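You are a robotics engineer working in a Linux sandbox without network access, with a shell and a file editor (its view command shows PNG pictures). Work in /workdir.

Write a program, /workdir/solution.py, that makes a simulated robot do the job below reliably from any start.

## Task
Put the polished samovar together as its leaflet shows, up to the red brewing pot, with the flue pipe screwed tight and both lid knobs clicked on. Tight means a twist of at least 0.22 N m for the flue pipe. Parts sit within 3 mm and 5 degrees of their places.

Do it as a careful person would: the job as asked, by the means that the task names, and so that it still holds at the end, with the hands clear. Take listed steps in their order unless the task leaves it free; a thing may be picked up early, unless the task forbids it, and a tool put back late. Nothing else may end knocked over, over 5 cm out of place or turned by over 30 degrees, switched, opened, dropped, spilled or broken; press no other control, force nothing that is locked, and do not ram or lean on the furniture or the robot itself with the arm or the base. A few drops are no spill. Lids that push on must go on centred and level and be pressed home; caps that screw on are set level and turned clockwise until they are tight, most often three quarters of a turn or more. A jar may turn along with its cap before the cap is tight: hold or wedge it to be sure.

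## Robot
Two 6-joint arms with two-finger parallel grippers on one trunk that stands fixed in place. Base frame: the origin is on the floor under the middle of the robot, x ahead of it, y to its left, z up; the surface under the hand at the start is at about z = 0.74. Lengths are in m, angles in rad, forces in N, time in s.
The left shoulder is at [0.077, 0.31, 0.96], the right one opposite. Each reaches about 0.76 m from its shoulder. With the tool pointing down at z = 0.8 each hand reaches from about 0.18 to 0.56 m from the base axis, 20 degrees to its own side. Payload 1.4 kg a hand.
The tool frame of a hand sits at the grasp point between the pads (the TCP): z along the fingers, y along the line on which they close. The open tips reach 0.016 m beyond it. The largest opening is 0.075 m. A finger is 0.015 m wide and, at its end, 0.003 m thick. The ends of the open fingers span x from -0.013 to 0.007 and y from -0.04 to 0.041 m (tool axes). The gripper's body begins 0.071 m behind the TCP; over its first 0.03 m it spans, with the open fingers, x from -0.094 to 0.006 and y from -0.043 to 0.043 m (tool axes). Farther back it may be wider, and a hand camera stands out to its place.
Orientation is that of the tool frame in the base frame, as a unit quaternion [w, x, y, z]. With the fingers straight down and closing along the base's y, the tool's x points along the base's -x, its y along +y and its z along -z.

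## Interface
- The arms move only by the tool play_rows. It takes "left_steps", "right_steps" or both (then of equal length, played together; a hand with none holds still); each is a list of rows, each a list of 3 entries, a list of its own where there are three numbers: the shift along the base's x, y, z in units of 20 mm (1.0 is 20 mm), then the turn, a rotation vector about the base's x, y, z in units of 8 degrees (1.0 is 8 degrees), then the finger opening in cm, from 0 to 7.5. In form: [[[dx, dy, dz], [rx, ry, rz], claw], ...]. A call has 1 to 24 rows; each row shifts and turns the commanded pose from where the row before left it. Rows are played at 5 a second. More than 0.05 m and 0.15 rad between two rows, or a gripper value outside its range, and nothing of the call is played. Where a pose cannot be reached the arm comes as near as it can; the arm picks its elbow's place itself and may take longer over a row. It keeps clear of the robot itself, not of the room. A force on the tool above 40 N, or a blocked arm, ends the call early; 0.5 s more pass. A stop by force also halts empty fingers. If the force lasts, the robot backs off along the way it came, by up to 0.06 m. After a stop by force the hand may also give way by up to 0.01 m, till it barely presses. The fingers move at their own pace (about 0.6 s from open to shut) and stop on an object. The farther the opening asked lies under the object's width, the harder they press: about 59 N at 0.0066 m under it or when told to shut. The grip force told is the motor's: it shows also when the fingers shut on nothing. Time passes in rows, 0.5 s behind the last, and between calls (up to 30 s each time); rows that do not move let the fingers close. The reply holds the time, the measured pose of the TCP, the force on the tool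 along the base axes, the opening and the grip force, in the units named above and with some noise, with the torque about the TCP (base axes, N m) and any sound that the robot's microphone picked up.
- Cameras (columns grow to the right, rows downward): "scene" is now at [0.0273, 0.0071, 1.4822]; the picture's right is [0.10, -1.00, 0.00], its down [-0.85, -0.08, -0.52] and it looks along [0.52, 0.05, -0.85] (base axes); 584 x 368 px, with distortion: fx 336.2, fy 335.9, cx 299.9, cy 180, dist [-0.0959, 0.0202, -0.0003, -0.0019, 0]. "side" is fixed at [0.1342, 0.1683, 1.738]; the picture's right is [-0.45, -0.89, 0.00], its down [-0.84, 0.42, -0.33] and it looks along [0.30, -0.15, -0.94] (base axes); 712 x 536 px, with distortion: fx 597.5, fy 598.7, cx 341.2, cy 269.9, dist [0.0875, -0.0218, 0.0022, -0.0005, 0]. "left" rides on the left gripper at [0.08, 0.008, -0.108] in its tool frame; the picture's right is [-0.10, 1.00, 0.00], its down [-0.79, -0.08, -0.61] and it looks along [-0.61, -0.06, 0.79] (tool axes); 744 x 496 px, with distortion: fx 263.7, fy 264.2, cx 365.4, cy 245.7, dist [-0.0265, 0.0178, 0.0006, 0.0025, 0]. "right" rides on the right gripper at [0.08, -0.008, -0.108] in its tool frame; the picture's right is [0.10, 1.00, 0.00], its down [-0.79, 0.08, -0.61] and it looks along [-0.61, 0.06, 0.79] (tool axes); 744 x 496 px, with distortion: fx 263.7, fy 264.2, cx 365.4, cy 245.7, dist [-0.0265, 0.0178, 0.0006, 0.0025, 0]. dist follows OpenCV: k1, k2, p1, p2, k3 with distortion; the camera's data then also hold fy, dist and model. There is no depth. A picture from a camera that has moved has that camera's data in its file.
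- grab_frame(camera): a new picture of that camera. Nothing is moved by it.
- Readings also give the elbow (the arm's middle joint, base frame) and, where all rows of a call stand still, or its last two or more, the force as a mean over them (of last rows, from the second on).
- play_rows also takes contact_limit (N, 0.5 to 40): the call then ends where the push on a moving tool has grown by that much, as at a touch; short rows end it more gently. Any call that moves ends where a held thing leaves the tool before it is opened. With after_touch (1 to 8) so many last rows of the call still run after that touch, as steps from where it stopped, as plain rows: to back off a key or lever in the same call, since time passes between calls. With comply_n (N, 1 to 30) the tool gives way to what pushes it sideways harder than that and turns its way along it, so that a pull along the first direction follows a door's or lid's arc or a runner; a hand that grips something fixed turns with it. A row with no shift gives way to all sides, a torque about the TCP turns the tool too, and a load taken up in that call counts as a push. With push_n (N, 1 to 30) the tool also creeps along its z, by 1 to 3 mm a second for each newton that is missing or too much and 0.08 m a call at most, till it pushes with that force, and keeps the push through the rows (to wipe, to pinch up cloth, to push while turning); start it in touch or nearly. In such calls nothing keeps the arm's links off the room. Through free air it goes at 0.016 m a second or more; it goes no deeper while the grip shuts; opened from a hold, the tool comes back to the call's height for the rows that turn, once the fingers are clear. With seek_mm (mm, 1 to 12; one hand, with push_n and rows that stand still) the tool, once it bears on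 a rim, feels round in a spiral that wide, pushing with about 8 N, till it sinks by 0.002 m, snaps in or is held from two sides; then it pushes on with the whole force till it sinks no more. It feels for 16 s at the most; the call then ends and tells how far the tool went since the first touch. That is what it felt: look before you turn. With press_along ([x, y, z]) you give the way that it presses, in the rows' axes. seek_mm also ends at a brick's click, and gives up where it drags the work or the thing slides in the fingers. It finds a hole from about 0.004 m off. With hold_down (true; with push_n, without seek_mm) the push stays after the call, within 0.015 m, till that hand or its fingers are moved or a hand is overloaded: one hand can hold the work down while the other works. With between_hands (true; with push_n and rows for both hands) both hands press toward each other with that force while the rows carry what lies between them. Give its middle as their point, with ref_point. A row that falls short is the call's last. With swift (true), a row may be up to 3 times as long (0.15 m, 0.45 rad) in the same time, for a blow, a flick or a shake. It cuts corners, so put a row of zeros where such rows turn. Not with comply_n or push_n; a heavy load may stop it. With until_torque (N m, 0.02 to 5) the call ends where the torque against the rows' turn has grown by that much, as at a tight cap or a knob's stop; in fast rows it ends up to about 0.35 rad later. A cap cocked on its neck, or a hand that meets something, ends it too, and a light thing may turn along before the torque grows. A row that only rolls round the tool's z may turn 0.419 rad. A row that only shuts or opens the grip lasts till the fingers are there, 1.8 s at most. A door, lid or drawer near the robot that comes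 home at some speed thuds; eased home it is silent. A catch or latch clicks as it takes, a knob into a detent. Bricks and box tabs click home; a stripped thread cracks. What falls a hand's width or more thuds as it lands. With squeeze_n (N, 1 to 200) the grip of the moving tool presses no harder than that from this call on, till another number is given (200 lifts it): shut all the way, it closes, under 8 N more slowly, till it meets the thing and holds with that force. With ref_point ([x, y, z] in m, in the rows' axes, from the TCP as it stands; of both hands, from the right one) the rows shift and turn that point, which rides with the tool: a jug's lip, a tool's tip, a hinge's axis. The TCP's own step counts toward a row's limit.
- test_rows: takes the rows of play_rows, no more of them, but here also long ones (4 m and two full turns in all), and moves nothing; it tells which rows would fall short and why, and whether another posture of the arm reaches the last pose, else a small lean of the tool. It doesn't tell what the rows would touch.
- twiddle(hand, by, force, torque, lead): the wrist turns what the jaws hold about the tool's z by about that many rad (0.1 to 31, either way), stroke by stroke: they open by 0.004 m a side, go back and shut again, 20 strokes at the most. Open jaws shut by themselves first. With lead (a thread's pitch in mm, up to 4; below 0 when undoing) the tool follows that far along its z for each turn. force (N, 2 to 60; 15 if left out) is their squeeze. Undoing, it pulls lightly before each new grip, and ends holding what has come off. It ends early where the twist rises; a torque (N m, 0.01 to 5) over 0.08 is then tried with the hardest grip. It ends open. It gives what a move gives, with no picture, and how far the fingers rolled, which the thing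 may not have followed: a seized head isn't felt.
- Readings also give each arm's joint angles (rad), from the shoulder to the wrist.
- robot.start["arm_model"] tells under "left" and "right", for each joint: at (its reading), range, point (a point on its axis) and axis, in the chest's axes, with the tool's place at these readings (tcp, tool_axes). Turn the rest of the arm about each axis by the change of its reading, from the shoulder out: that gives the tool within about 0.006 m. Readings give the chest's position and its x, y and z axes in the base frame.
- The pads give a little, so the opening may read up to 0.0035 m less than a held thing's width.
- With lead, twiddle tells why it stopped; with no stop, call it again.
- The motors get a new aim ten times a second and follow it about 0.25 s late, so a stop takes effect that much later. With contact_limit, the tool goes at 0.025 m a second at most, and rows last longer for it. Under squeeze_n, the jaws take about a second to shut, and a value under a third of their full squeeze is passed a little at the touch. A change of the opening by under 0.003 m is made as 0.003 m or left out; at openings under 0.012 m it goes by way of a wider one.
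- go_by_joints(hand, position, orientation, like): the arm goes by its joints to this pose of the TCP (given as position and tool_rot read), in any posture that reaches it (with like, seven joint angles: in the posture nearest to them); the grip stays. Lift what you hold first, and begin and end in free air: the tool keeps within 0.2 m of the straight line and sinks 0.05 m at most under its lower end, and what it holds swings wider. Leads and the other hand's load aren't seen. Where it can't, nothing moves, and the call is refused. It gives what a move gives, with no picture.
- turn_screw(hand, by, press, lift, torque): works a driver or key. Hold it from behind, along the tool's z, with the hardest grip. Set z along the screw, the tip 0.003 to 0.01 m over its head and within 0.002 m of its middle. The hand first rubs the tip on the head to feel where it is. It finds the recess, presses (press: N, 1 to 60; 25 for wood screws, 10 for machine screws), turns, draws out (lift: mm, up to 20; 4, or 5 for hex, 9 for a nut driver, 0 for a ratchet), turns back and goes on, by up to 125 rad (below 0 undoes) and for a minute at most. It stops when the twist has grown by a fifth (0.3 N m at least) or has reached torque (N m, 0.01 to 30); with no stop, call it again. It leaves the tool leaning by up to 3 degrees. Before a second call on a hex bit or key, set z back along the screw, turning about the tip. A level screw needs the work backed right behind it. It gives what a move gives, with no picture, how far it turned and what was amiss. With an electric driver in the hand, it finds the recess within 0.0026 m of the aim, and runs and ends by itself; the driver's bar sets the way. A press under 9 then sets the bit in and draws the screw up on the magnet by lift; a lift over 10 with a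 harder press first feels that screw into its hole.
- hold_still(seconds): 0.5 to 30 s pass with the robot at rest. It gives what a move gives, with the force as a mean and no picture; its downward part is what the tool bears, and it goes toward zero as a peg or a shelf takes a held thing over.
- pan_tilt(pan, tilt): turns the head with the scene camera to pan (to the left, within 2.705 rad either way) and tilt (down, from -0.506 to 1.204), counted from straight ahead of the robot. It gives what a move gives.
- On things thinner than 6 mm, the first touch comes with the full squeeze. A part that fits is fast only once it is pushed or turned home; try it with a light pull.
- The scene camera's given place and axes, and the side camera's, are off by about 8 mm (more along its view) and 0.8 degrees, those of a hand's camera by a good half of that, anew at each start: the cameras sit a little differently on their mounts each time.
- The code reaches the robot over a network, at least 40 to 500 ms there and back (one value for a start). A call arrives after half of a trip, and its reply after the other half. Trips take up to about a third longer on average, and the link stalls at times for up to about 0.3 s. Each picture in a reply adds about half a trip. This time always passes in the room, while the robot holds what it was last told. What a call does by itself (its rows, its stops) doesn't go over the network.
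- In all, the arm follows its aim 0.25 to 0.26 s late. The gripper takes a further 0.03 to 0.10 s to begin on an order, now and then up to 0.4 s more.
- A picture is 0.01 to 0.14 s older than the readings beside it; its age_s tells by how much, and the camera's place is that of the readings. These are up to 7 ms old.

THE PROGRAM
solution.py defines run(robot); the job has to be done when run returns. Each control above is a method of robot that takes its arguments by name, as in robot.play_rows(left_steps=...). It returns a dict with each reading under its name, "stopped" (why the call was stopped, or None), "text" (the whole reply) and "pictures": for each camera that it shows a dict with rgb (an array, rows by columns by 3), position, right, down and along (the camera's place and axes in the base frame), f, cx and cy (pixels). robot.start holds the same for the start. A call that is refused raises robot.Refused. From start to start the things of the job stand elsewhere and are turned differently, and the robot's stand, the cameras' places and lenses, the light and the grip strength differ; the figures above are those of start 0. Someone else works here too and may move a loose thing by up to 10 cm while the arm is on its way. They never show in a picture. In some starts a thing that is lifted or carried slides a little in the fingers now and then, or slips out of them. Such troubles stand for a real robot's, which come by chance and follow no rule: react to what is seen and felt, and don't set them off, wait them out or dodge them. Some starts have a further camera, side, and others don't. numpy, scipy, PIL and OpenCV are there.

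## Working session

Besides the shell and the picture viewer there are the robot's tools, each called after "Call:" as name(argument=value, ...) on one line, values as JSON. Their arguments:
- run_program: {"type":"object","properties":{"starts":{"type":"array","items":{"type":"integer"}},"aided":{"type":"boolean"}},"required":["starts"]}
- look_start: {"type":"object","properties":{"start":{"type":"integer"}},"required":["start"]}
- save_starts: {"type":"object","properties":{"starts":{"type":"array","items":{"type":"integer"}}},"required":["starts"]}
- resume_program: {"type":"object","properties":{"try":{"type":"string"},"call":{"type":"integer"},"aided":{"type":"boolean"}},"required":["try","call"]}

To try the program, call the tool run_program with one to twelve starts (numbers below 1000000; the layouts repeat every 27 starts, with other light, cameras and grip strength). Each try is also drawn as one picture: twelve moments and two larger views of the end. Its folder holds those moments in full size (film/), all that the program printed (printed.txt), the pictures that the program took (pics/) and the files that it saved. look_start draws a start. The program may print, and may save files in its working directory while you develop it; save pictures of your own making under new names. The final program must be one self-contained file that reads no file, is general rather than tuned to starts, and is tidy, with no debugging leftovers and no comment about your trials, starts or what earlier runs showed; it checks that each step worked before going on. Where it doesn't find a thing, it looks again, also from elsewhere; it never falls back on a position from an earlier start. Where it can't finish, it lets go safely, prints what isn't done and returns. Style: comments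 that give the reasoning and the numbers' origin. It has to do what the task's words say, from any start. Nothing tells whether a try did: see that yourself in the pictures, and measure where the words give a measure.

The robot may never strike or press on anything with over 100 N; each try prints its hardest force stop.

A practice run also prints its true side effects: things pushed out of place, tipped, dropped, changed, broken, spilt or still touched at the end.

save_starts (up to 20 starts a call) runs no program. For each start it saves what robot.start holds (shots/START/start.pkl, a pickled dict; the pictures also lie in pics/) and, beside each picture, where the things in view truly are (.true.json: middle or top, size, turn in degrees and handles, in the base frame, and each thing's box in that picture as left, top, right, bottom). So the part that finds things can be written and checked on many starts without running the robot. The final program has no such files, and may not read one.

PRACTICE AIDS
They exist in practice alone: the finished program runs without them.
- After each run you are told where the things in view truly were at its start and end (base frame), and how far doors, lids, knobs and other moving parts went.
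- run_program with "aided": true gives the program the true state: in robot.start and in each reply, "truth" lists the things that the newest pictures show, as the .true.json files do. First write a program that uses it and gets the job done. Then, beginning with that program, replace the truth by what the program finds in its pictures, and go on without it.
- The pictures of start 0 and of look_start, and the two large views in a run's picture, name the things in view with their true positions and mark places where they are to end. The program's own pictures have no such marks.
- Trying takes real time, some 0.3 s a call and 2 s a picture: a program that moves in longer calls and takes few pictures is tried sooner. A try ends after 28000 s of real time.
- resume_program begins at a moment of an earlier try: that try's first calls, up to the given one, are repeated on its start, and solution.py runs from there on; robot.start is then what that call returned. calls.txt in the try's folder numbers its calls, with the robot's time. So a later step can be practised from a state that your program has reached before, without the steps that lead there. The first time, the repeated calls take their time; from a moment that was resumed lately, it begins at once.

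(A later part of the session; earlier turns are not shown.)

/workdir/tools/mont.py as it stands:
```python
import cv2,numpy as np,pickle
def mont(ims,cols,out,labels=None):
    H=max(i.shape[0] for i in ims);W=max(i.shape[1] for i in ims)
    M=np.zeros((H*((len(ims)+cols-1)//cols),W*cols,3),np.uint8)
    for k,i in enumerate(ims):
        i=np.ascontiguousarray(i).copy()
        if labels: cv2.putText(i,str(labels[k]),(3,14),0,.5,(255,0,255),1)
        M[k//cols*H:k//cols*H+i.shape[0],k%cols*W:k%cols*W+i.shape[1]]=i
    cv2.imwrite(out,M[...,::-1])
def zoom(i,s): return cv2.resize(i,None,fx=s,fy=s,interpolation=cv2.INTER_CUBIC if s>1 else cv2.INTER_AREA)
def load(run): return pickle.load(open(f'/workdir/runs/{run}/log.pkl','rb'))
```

View /workdir/tmp/a.png

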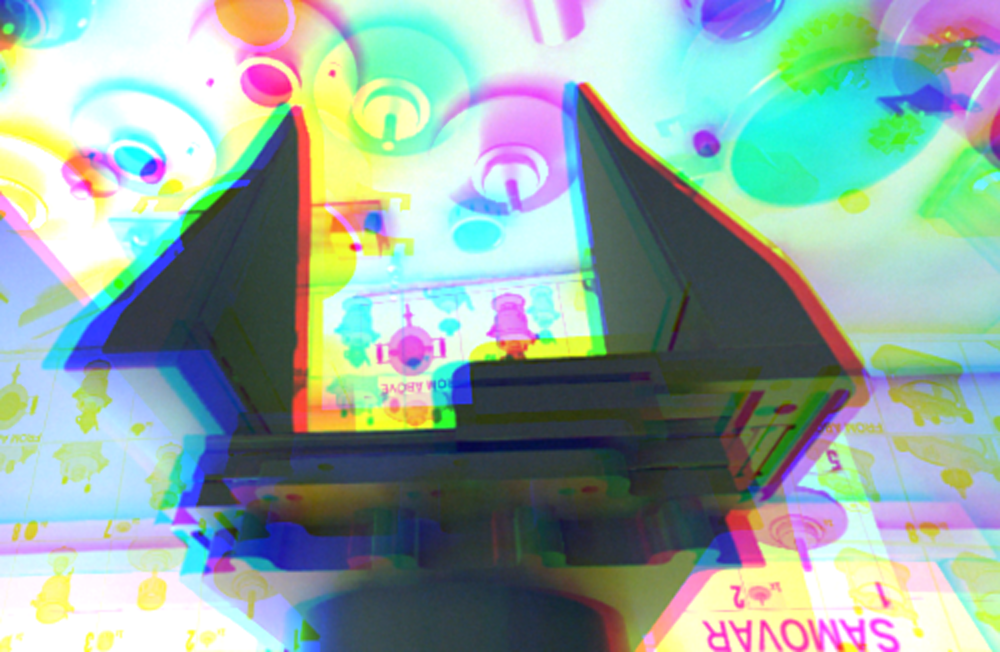

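```bash
cd /workdir; python - <<'E'
import sys; sys.path.insert(0,'tools')
from mont import *
L=load('006_start0')
def im(i): return list(L[i][2]['pictures'].values())[0]['rgb'][::-1,::-1]
def br(i): return (255*(im(i)/255.)**.6).astype(np.uint8)
I=[5,9,13,17,21,25];mont([br(i)[60:,100:650] for i in I],3,'tmp/a.png',I)
I=[31,35,39,52,56,60];mont([im(i)[110:430] for i in I],2,'tmp/b.png',I)
I=[43,47,64,66];mont([im(i)[100:] for i in I],2,'tmp/c.png',I)
E
```

```text
(no output)
```

View /workdir/tmp/a.png

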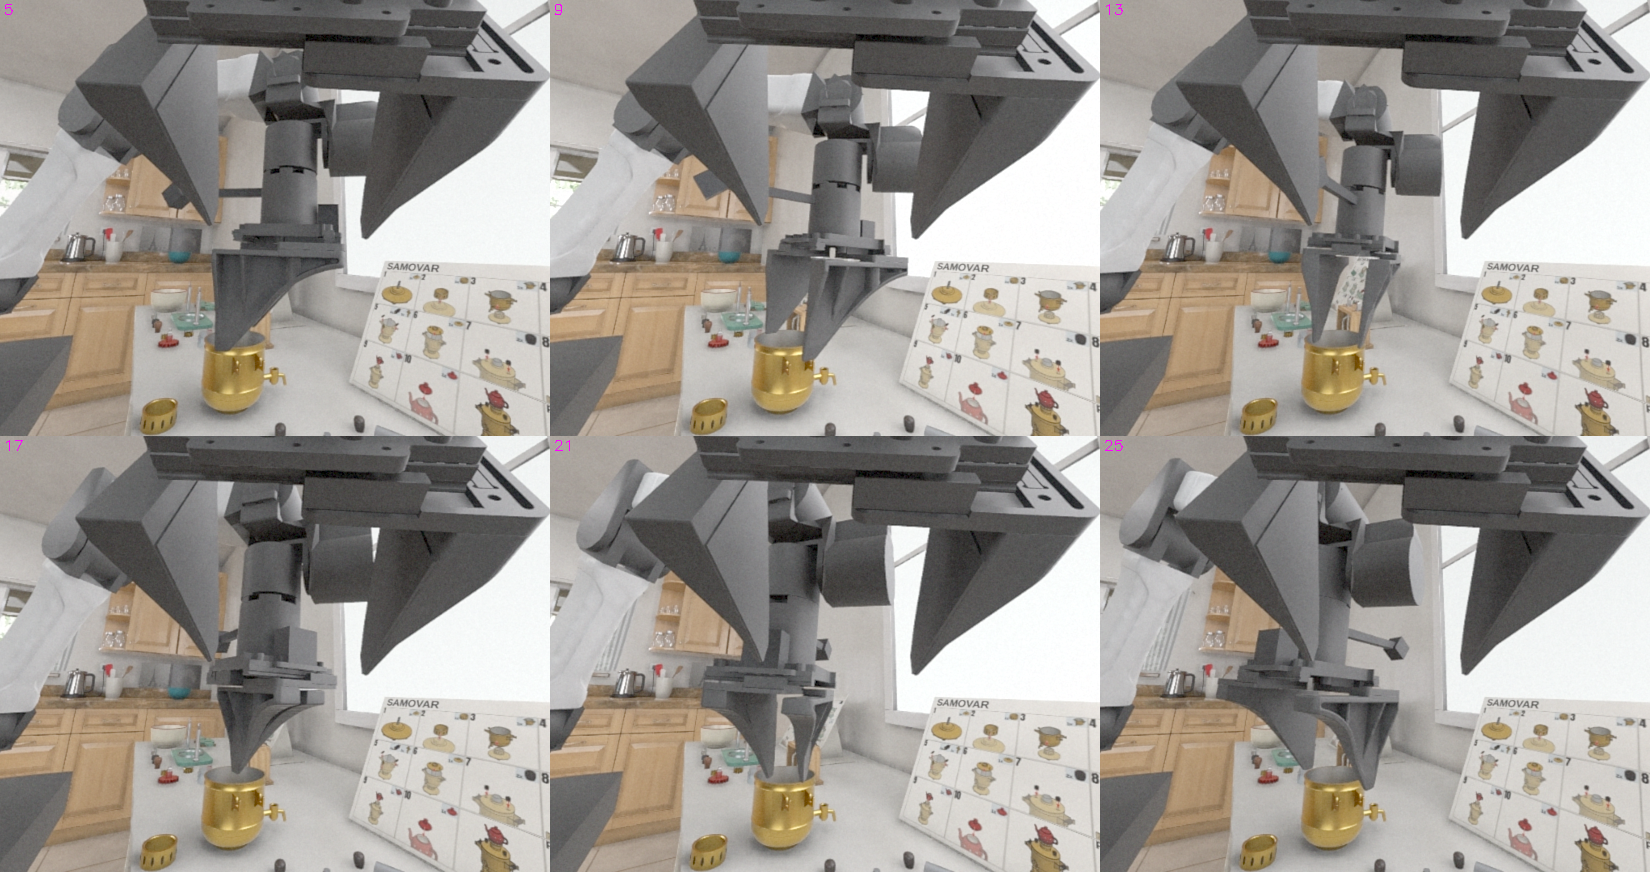

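View /workdir/tmp/b.png

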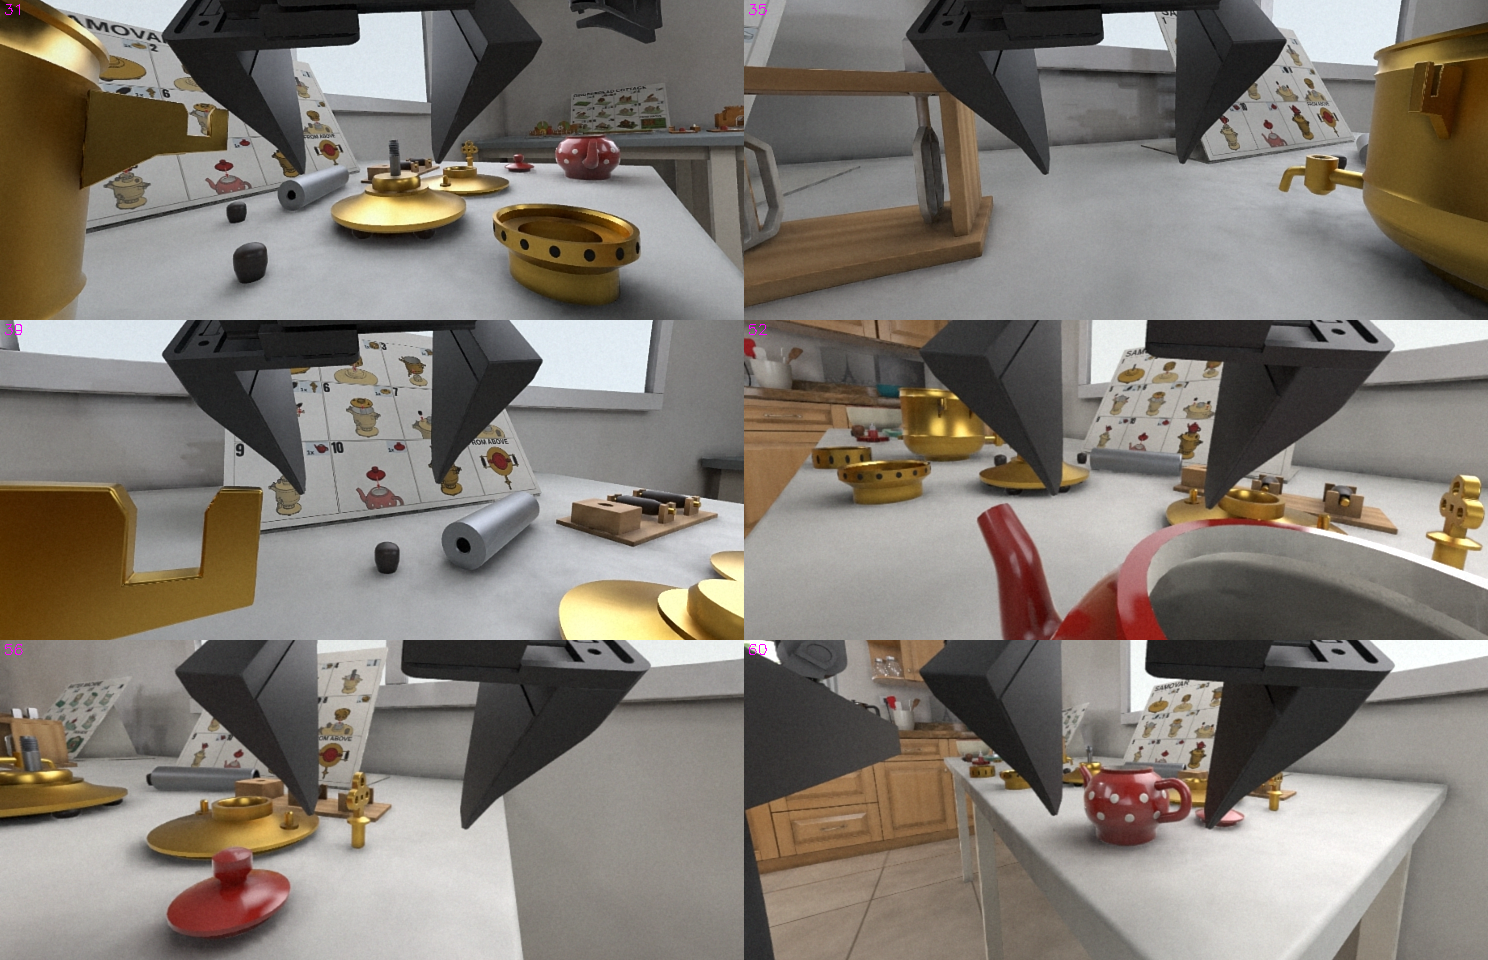

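View /workdir/tmp/c.png

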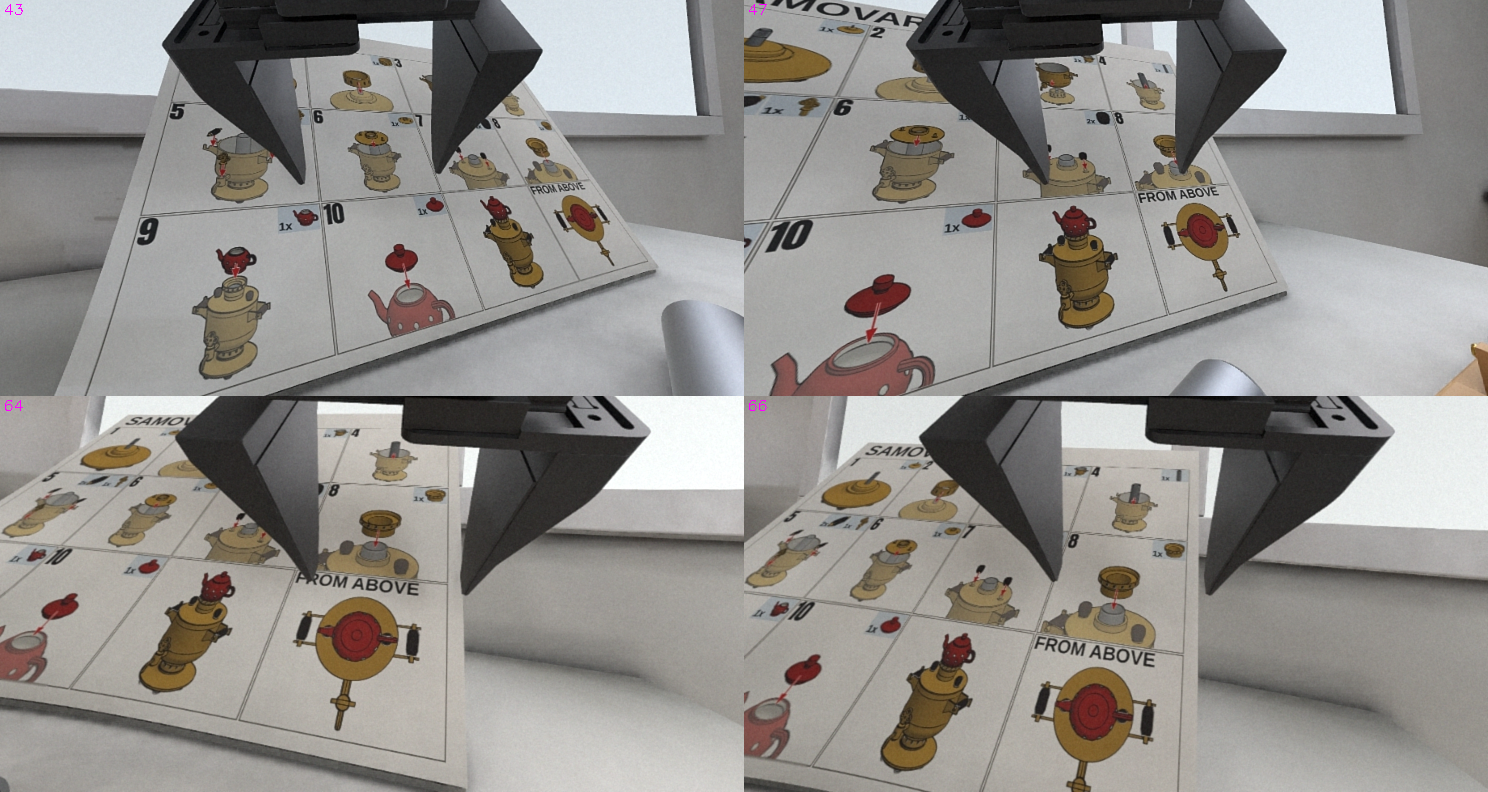

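```bash
cd /workdir; cat > src/a_math.py <<'E'
import itertools

import cv2
import numpy as np
from scipy.spatial import ConvexHull
from scipy.spatial.transform import Rotation

MM = 1e-3
DEG = np.pi / 180
TABLE_Z = 0.74
EX, EY, EZ = np.eye(3)


# ----------------------------------------------------------------------------
# Poses (4 x 4 matrices) and small changes of them ([shift, rotation vector])
# ----------------------------------------------------------------------------

def rot_x(a):
    c, s = np.cos(a), np.sin(a)
    return np.array([[1, 0, 0], [0, c, -s], [0, s, c]])


def rot_y(a):
    c, s = np.cos(a), np.sin(a)
    return np.array([[c, 0, s], [0, 1, 0], [-s, 0, c]])


def rot_z(a):
    c, s = np.cos(a), np.sin(a)
    return np.array([[c, -s, 0], [s, c, 0], [0, 0, 1]])


def rot_of(vector):
    return cv2.Rodrigues(np.array(vector, float))[0]


def vector_of(rot):
    return Rotation.from_matrix(rot).as_rotvec()


def pose(rot=np.eye(3), at=(0, 0, 0)):
    out = np.eye(4)
    out[:3, :3], out[:3, 3] = rot, at
    return out


def inverse(T):
    return pose(T[:3, :3].T, -T[:3, :3].T @ T[:3, 3])


def apply(T, points):
    return np.asarray(points) @ T[:3, :3].T + T[:3, 3]


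def shifted(T, by):
    return pose(T[:3, :3], T[:3, 3] + by)


def nudged(T, change):
    """T after a small change given in T's own axes."""
    return T @ pose(rot_of(change[3:]), change[:3])


def change_between(A, B):
    """The change that `nudged` needs to get from A to B."""
    D = inverse(A) @ B
    return np.concatenate([D[:3, 3], vector_of(D[:3, :3])])


def skew(v):
    return np.array([[0, -v[2], v[1]], [v[2], 0, -v[0]], [-v[1], v[0], 0]])


def adjoint(T):
    """Expresses a small change of the frame T as a change of the frame it is given in."""
    out = np.zeros((6, 6))
    out[:3, :3] = out[3:, 3:] = T[:3, :3]
    out[:3, 3:] = skew(T[:3, 3]) @ T[:3, :3]
    return out


def length(v):
    return np.sqrt(np.square(v).sum(-1))


def unit(v):
    v = np.asarray(v, float)
    return v / (length(v)[..., None] + 1e-12)


def angle_between(a, b):
    return np.arccos(np.clip(unit(a) @ unit(b), -1, 1))


def wrap(angle, period=2 * np.pi):
    return (angle + period / 2) % period - period / 2


def bearing(v):
    return np.arctan2(v[1], v[0])


def swing(a, b):
    """The shortest rotation that takes direction a to direction b."""
    return rot_of(unit(np.cross(a, b)) * angle_between(a, b))


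def ramp(x, zero, one):
    return np.clip((x - zero) / (one - zero), 0, 1)


E
cat > src/b_solid.py <<'E'
# ----------------------------------------------------------------------------
# Solids. One description serves for seeing (edges, rays) and for clearance.
# ----------------------------------------------------------------------------

ROOM, TABLE, BRASS, STEEL, TIN, BLACK, RED, WOOD, HAND = range(9)
FAR = 9.0
CREASE = np.cos(38 * DEG)  # faces that meet more sharply than this show a line


class Lathe:
    """A turned solid. `profile` is its closed (r, z) outline in mm, anticlockwise.
    A third entry in a corner names another finish for the face that begins there."""

    def __init__(self, finish, profile, at=(0, 0, 0), axis=EZ):
        self.frame = pose(swing(EZ, np.add(axis, 1e-9 * EX)), np.array(at) * MM)
        self.back = inverse(self.frame)
        self.corner = np.array([p[:2] for p in profile], float) * MM
        self.finish = np.array([p[2] if len(p) > 2 else finish for p in profile])
        self.side = np.roll(self.corner, -1, 0) - self.corner
        self.normal = unit(self.side[:, ::-1] * [1, -1])
        self.real = self.corner[:, 0] * 2 + self.side[:, 0] > 1e-6  # not the axis itself
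        mid = (self.corner[:, 1].min() + self.corner[:, 1].max()) / 2
        self.centre = apply(self.frame, mid * EZ)
        self.radius = length(self.corner - [0, mid]).max()

    def _spun(self, rz, turn):
        r, z = np.broadcast_to(rz, (len(turn), 2)).T
        return np.column_stack([r * np.cos(turn), r * np.sin(turn), z])

    def hit(self, eye, rays):
        """Distance along each ray to the solid, and the finish there."""
        o, d = apply(self.back, eye), rays @ self.frame[:3, :3]
        (r0, z0), (dr, dz) = self.corner[self.real].T, self.side[self.real].T
        flat = np.abs(dz) < 1e-6
        dd, od = np.square(d[:, :2]).sum(1)[:, None], (d[:, :2] @ o[:2])[:, None]
        oo, up = o[:2] @ o[:2], d[:, 2:] + 1e-12
        # A face is the cone r = k0 + k1 * t along the ray, or a flat ring.
        slope = dr / np.where(flat, 1, dz)
        k0, k1 = r0 + slope * (o[2] - z0), slope * up
        a, b, c = dd - k1 * k1 + 1e-14, od - k0 * k1, oo - k0 * k0
        root = b * b - a * c
        t = (-b - np.sign(dz) * np.sqrt(np.abs(root))) / a  # the root at which the ray enters
        along = np.where(root > 0, (o[2] + t * up - z0) / np.where(flat, 1, dz), -1)
        t[:, flat] = level = (z0[flat] - o[2]) / up
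        along[:, flat] = (np.sqrt(np.abs(oo + level * (2 * od + level * dd))) - r0[flat]) / dr[flat]
        t[(along < 0) | (along > 1) | (t < 0)] = FAR
        return t.min(1), self.finish[self.real][t.argmin(1)]

    def distance(self, points):
        """Signed distance, negative inside."""
        p = apply(self.back, points)
        (r0, z0), (dr, dz) = self.corner[self.real].T, self.side[self.real].T
        r, z = np.hypot(p[:, 0], p[:, 1])[:, None] - r0, p[:, 2:] - z0
        s = np.clip((r * dr + z * dz) / (dr * dr + dz * dz), 0, 1)
        crossed = ((z >= 0) != (z >= dz)) & (r < dr * z / (dz + 1e-12))
        return np.hypot(r - s * dr, z - s * dz).min(1) * (1 - 2 * (crossed.sum(1) % 2))

    def edges(self, eye, spacing):
        """Points and directions of the outlines and creases that face the eye."""
        o = apply(self.back, eye)
        reach, toward = np.hypot(o[0], o[1]) + 1e-9, bearing(o)
        # A face is turned to the eye where nr * reach * cos(turn - toward) > bound.
        nr = self.normal[:, 0]
        bound = ((self.corner - [0, o[2]]) * self.normal).sum(1)
        points, ways = [np.zeros((0, 3))], [np.zeros((0, 3))]
        for i, corner in enumerate(self.corner):
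            if corner[0] > 0:
                turn = np.linspace(0, 2 * np.pi, int(2 * np.pi * corner[0] / spacing) + 3, False)
                ahead = reach * np.cos(turn - toward)
                this, last = nr[i] * ahead > bound[i], nr[i - 1] * ahead > bound[i - 1]
                shows = (self.normal[i] @ self.normal[i - 1] < CREASE
                         or self.finish[i] != self.finish[i - 1])
                convex = self.normal[i - 1] @ self.side[i] < 0
                turn = turn[(this != last) & convex | this & last & shows]
                points.append(self._spun(corner, turn))
                ways.append(self._spun((1, 0), turn + np.pi / 2))
            if self.real[i] and abs(bound[i]) < abs(nr[i]) * reach:
                count = int(length(self.side[i]) / spacing + 0.5)
                steps = (np.arange(count)[:, None] + 0.5) / max(count, 1)
                for sign in (-1, 1):
                    turn = np.full(count, toward + sign * np.arccos(bound[i] / (nr[i] * reach)))
                    points.append(self._spun(corner + steps * self.side[i], turn))
                    ways.append(self._spun(unit(self.side[i]), turn))
        return apply(self.frame, np.vstack(points)), np.vstack(ways) @ self.frame[:3, :3].T

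    def surface(self, spacing):
        rings = [corner + s * side
                 for corner, side in zip(self.corner[self.real], self.side[self.real])
                 for s in np.linspace(0, 1, int(length(side) / spacing) + 1, False)]
        return apply(self.frame, np.vstack([
            self._spun(ring, np.linspace(0, 2 * np.pi, int(2 * np.pi * ring[0] / spacing) + 4, False))
            for ring in rings]))


class Hull:
    """The convex solid round some corners, given in mm."""

    def __init__(self, finish, corners):
        self.finish = finish
        corners = np.array(corners, float) * MM
        hull = ConvexHull(corners)
        planes = hull.equations
        self.planes = planes[np.unique(planes.round(6), axis=0, return_index=True)[1]]
        self.triangles = corners[hull.simplices]
        seams = [(i, j, *np.delete(hull.simplices[i], k))
                 for i, row in enumerate(hull.neighbors) for k, j in enumerate(row)
                 if i < j and planes[i, :3] @ planes[j, :3] < 0.99999]
        one, other, start, end = np.array(seams).T
        self.one, self.other = planes[one], planes[other]
        self.start, self.side = corners[start], corners[end] - corners[start]
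        self.centre = (corners.min(0) + corners.max(0)) / 2
        self.radius = length(corners - self.centre).max()

    def hit(self, eye, rays):
        rate = rays @ self.planes[:, :3].T + 1e-12
        t = -(self.planes @ np.append(eye, 1)) / rate
        enter, leave = np.where(rate < 0, t, -FAR).max(1), np.where(rate > 0, t, FAR).min(1)
        return np.where((enter < leave) & (enter > 0), enter, FAR), np.full(len(rays), self.finish)

    def distance(self, points):
        return np.maximum((points @ self.planes[:, :3].T + self.planes[:, 3]).max(1),
                          length(points - self.centre) - self.radius)

    def edges(self, eye, spacing):
        one, other = self.one @ np.append(eye, 1) > 0, self.other @ np.append(eye, 1) > 0
        sharp = (self.one * self.other)[:, :3].sum(1) < CREASE
        counts = (length(self.side) / spacing + 0.5).astype(int) * ((one != other) | one & sharp)
        seam = np.repeat(np.arange(len(counts)), counts)
        steps = (np.arange(len(seam)) - (counts.cumsum() - counts)[seam] + 0.5) / counts[seam]
        return self.start[seam] + steps[:, None] * self.side[seam], unit(self.side[seam])

    def surface(self, spacing):
        points = []
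        for corners in self.triangles:
            n = int(length(corners - np.roll(corners, 1, 0)).max() / spacing) + 1
            shares = [(i, j, n - i - j) for i in range(n + 1) for j in range(n + 1 - i)]
            points.append(np.array(shares) / n @ corners)
        return np.vstack(points)


def box(finish, xs, ys, zs):
    return Hull(finish, list(itertools.product(xs, ys, zs)))


def rod(finish, start, end, radius, end_radius=None):
    way = np.subtract(end, start)
    return Lathe(finish, [(0, 0), (radius, 0), (end_radius or radius, length(way)), (0, length(way))],
                 start, unit(way))


class Shape:
    """A rigid body made of solids."""

    def __init__(self, *solids):
        self.solids = solids
        self.skin = thinned(np.vstack([s.surface(min(5 * MM, s.radius / 2) + s.radius / 50)
                                       for s in solids]), 3 * MM)
        self.centre = (self.skin.min(0) + self.skin.max(0)) / 2
        self.radius = length(self.skin - self.centre).max() + 3 * MM

    def hit(self, eye, rays):
        t, finish = np.full(len(rays), FAR), np.full(len(rays), ROOM)
        for solid in self.solids:
            near = passing(eye, rays, solid.centre, solid.radius)
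            if len(near):
                here, what = solid.hit(eye, rays[near])
                first = here < t[near]
                t[near[first]], finish[near[first]] = here[first], what[first]
        return t, finish

    def distance(self, points, within):
        """Signed distance of each point, exact only where it is under `within`."""
        out = np.full(len(points), FAR)
        for solid in self.solids:
            near = np.flatnonzero(length(points - solid.centre) < solid.radius + within)
            if len(near):
                out[near] = np.minimum(out[near], solid.distance(points[near]))
        return out

    def edges(self, eye, spacing):
        points, ways = zip(*(s.edges(eye, spacing) for s in self.solids))
        return np.vstack(points), np.vstack(ways)


def thinned(points, cell):
    return points[np.unique(np.floor(points / cell + 0.25).astype(int), axis=0, return_index=True)[1]]


def passing(eye, rays, centre, radius):
    """Indices of the (unit) rays that meet a sphere."""
    gap = np.square(centre - eye).sum() - radius ** 2
    return np.flatnonzero(rays @ (centre - eye) > (np.sqrt(gap) if gap > 0 else -FAR))


def cast(eye, rays, placed):
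    """First hit of each ray among (shape, pose) pairs: distance, finish, index of the pair."""
    t = np.clip((TABLE_Z - 2 * MM - eye[2]) / np.minimum(rays[:, 2], -1e-6), 0, FAR)
    finish, owner = np.where(t < 1.2, TABLE, ROOM), np.full(len(rays), -1)
    t[:] = FAR
    for k, (shape, T) in enumerate(placed):
        near = passing(eye, rays, apply(T, shape.centre), shape.radius)
        if len(near):
            here, what = shape.hit(apply(inverse(T), eye), rays[near] @ T[:3, :3])
            first = here < t[near]
            t[near[first]], finish[near[first]], owner[near[first]] = here[first], what[first], k
    return t, finish, owner


E
python - <<'E'
import sys; sys.path.insert(0,'tools')
from mont import *
L=load('005_start0')
def im(i): return list(L[i][2]['pictures'].values())[0]['rgb']
np.set_printoptions(linewidth=200)
a=im(23);r=a[135].astype(int);k=np.argmax(np.abs(np.diff(r[:,0]-r[:,2]))[250:340])+250;print(r[k-7:k+9].T)
a=im(56);r=a[120].astype(int);k=np.argmax(np.abs(np.diff(r[:,0]-r[:,2]))[230:300])+230;print(r[k-7:k+9].T)
out=[]
for s in (3,5,12,19,25,26):
    d=pickle.load(open(f'shots/{s}/start.pkl','rb'))
    import json
    t=[t for t in json.load(open(f'shots/{s}/pics/000_right.true.json'))['things'] if t['name'] in('samovar crown',)]
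    if not t: continue
    b=t[0]['box'];cx,cy=(b[0]+b[2])//2,(b[1]+b[3])//2
    out.append(cv2.resize(d['pictures']['right']['rgb'][max(cy-45,0):cy+45,max(cx-45,0):cx+45],None,fx=4,fy=4,interpolation=cv2.INTER_NEAREST))
mont(out,3,'tmp/a.png')
E
```

```text
[[124 120 118 113 110 104 101 107 147 159 162 162 159 159 158 161]
 [127 121 119 116 113 104  96  97 123 127 127 128 125 125 124 127]
 [127 124 121 116 114 105  92  76  78  64  58  57  53  53  54  54]]
[[144 140 131 129 126 119 113 122 143 155 153 152 148 146 146 145]
 [143 138 129 125 124 116 111 113 122 125 121 117 113 111 114 114]
 [143 136 128 126 121 114 105  93  83  69  56  51  47  47  49  50]]
```

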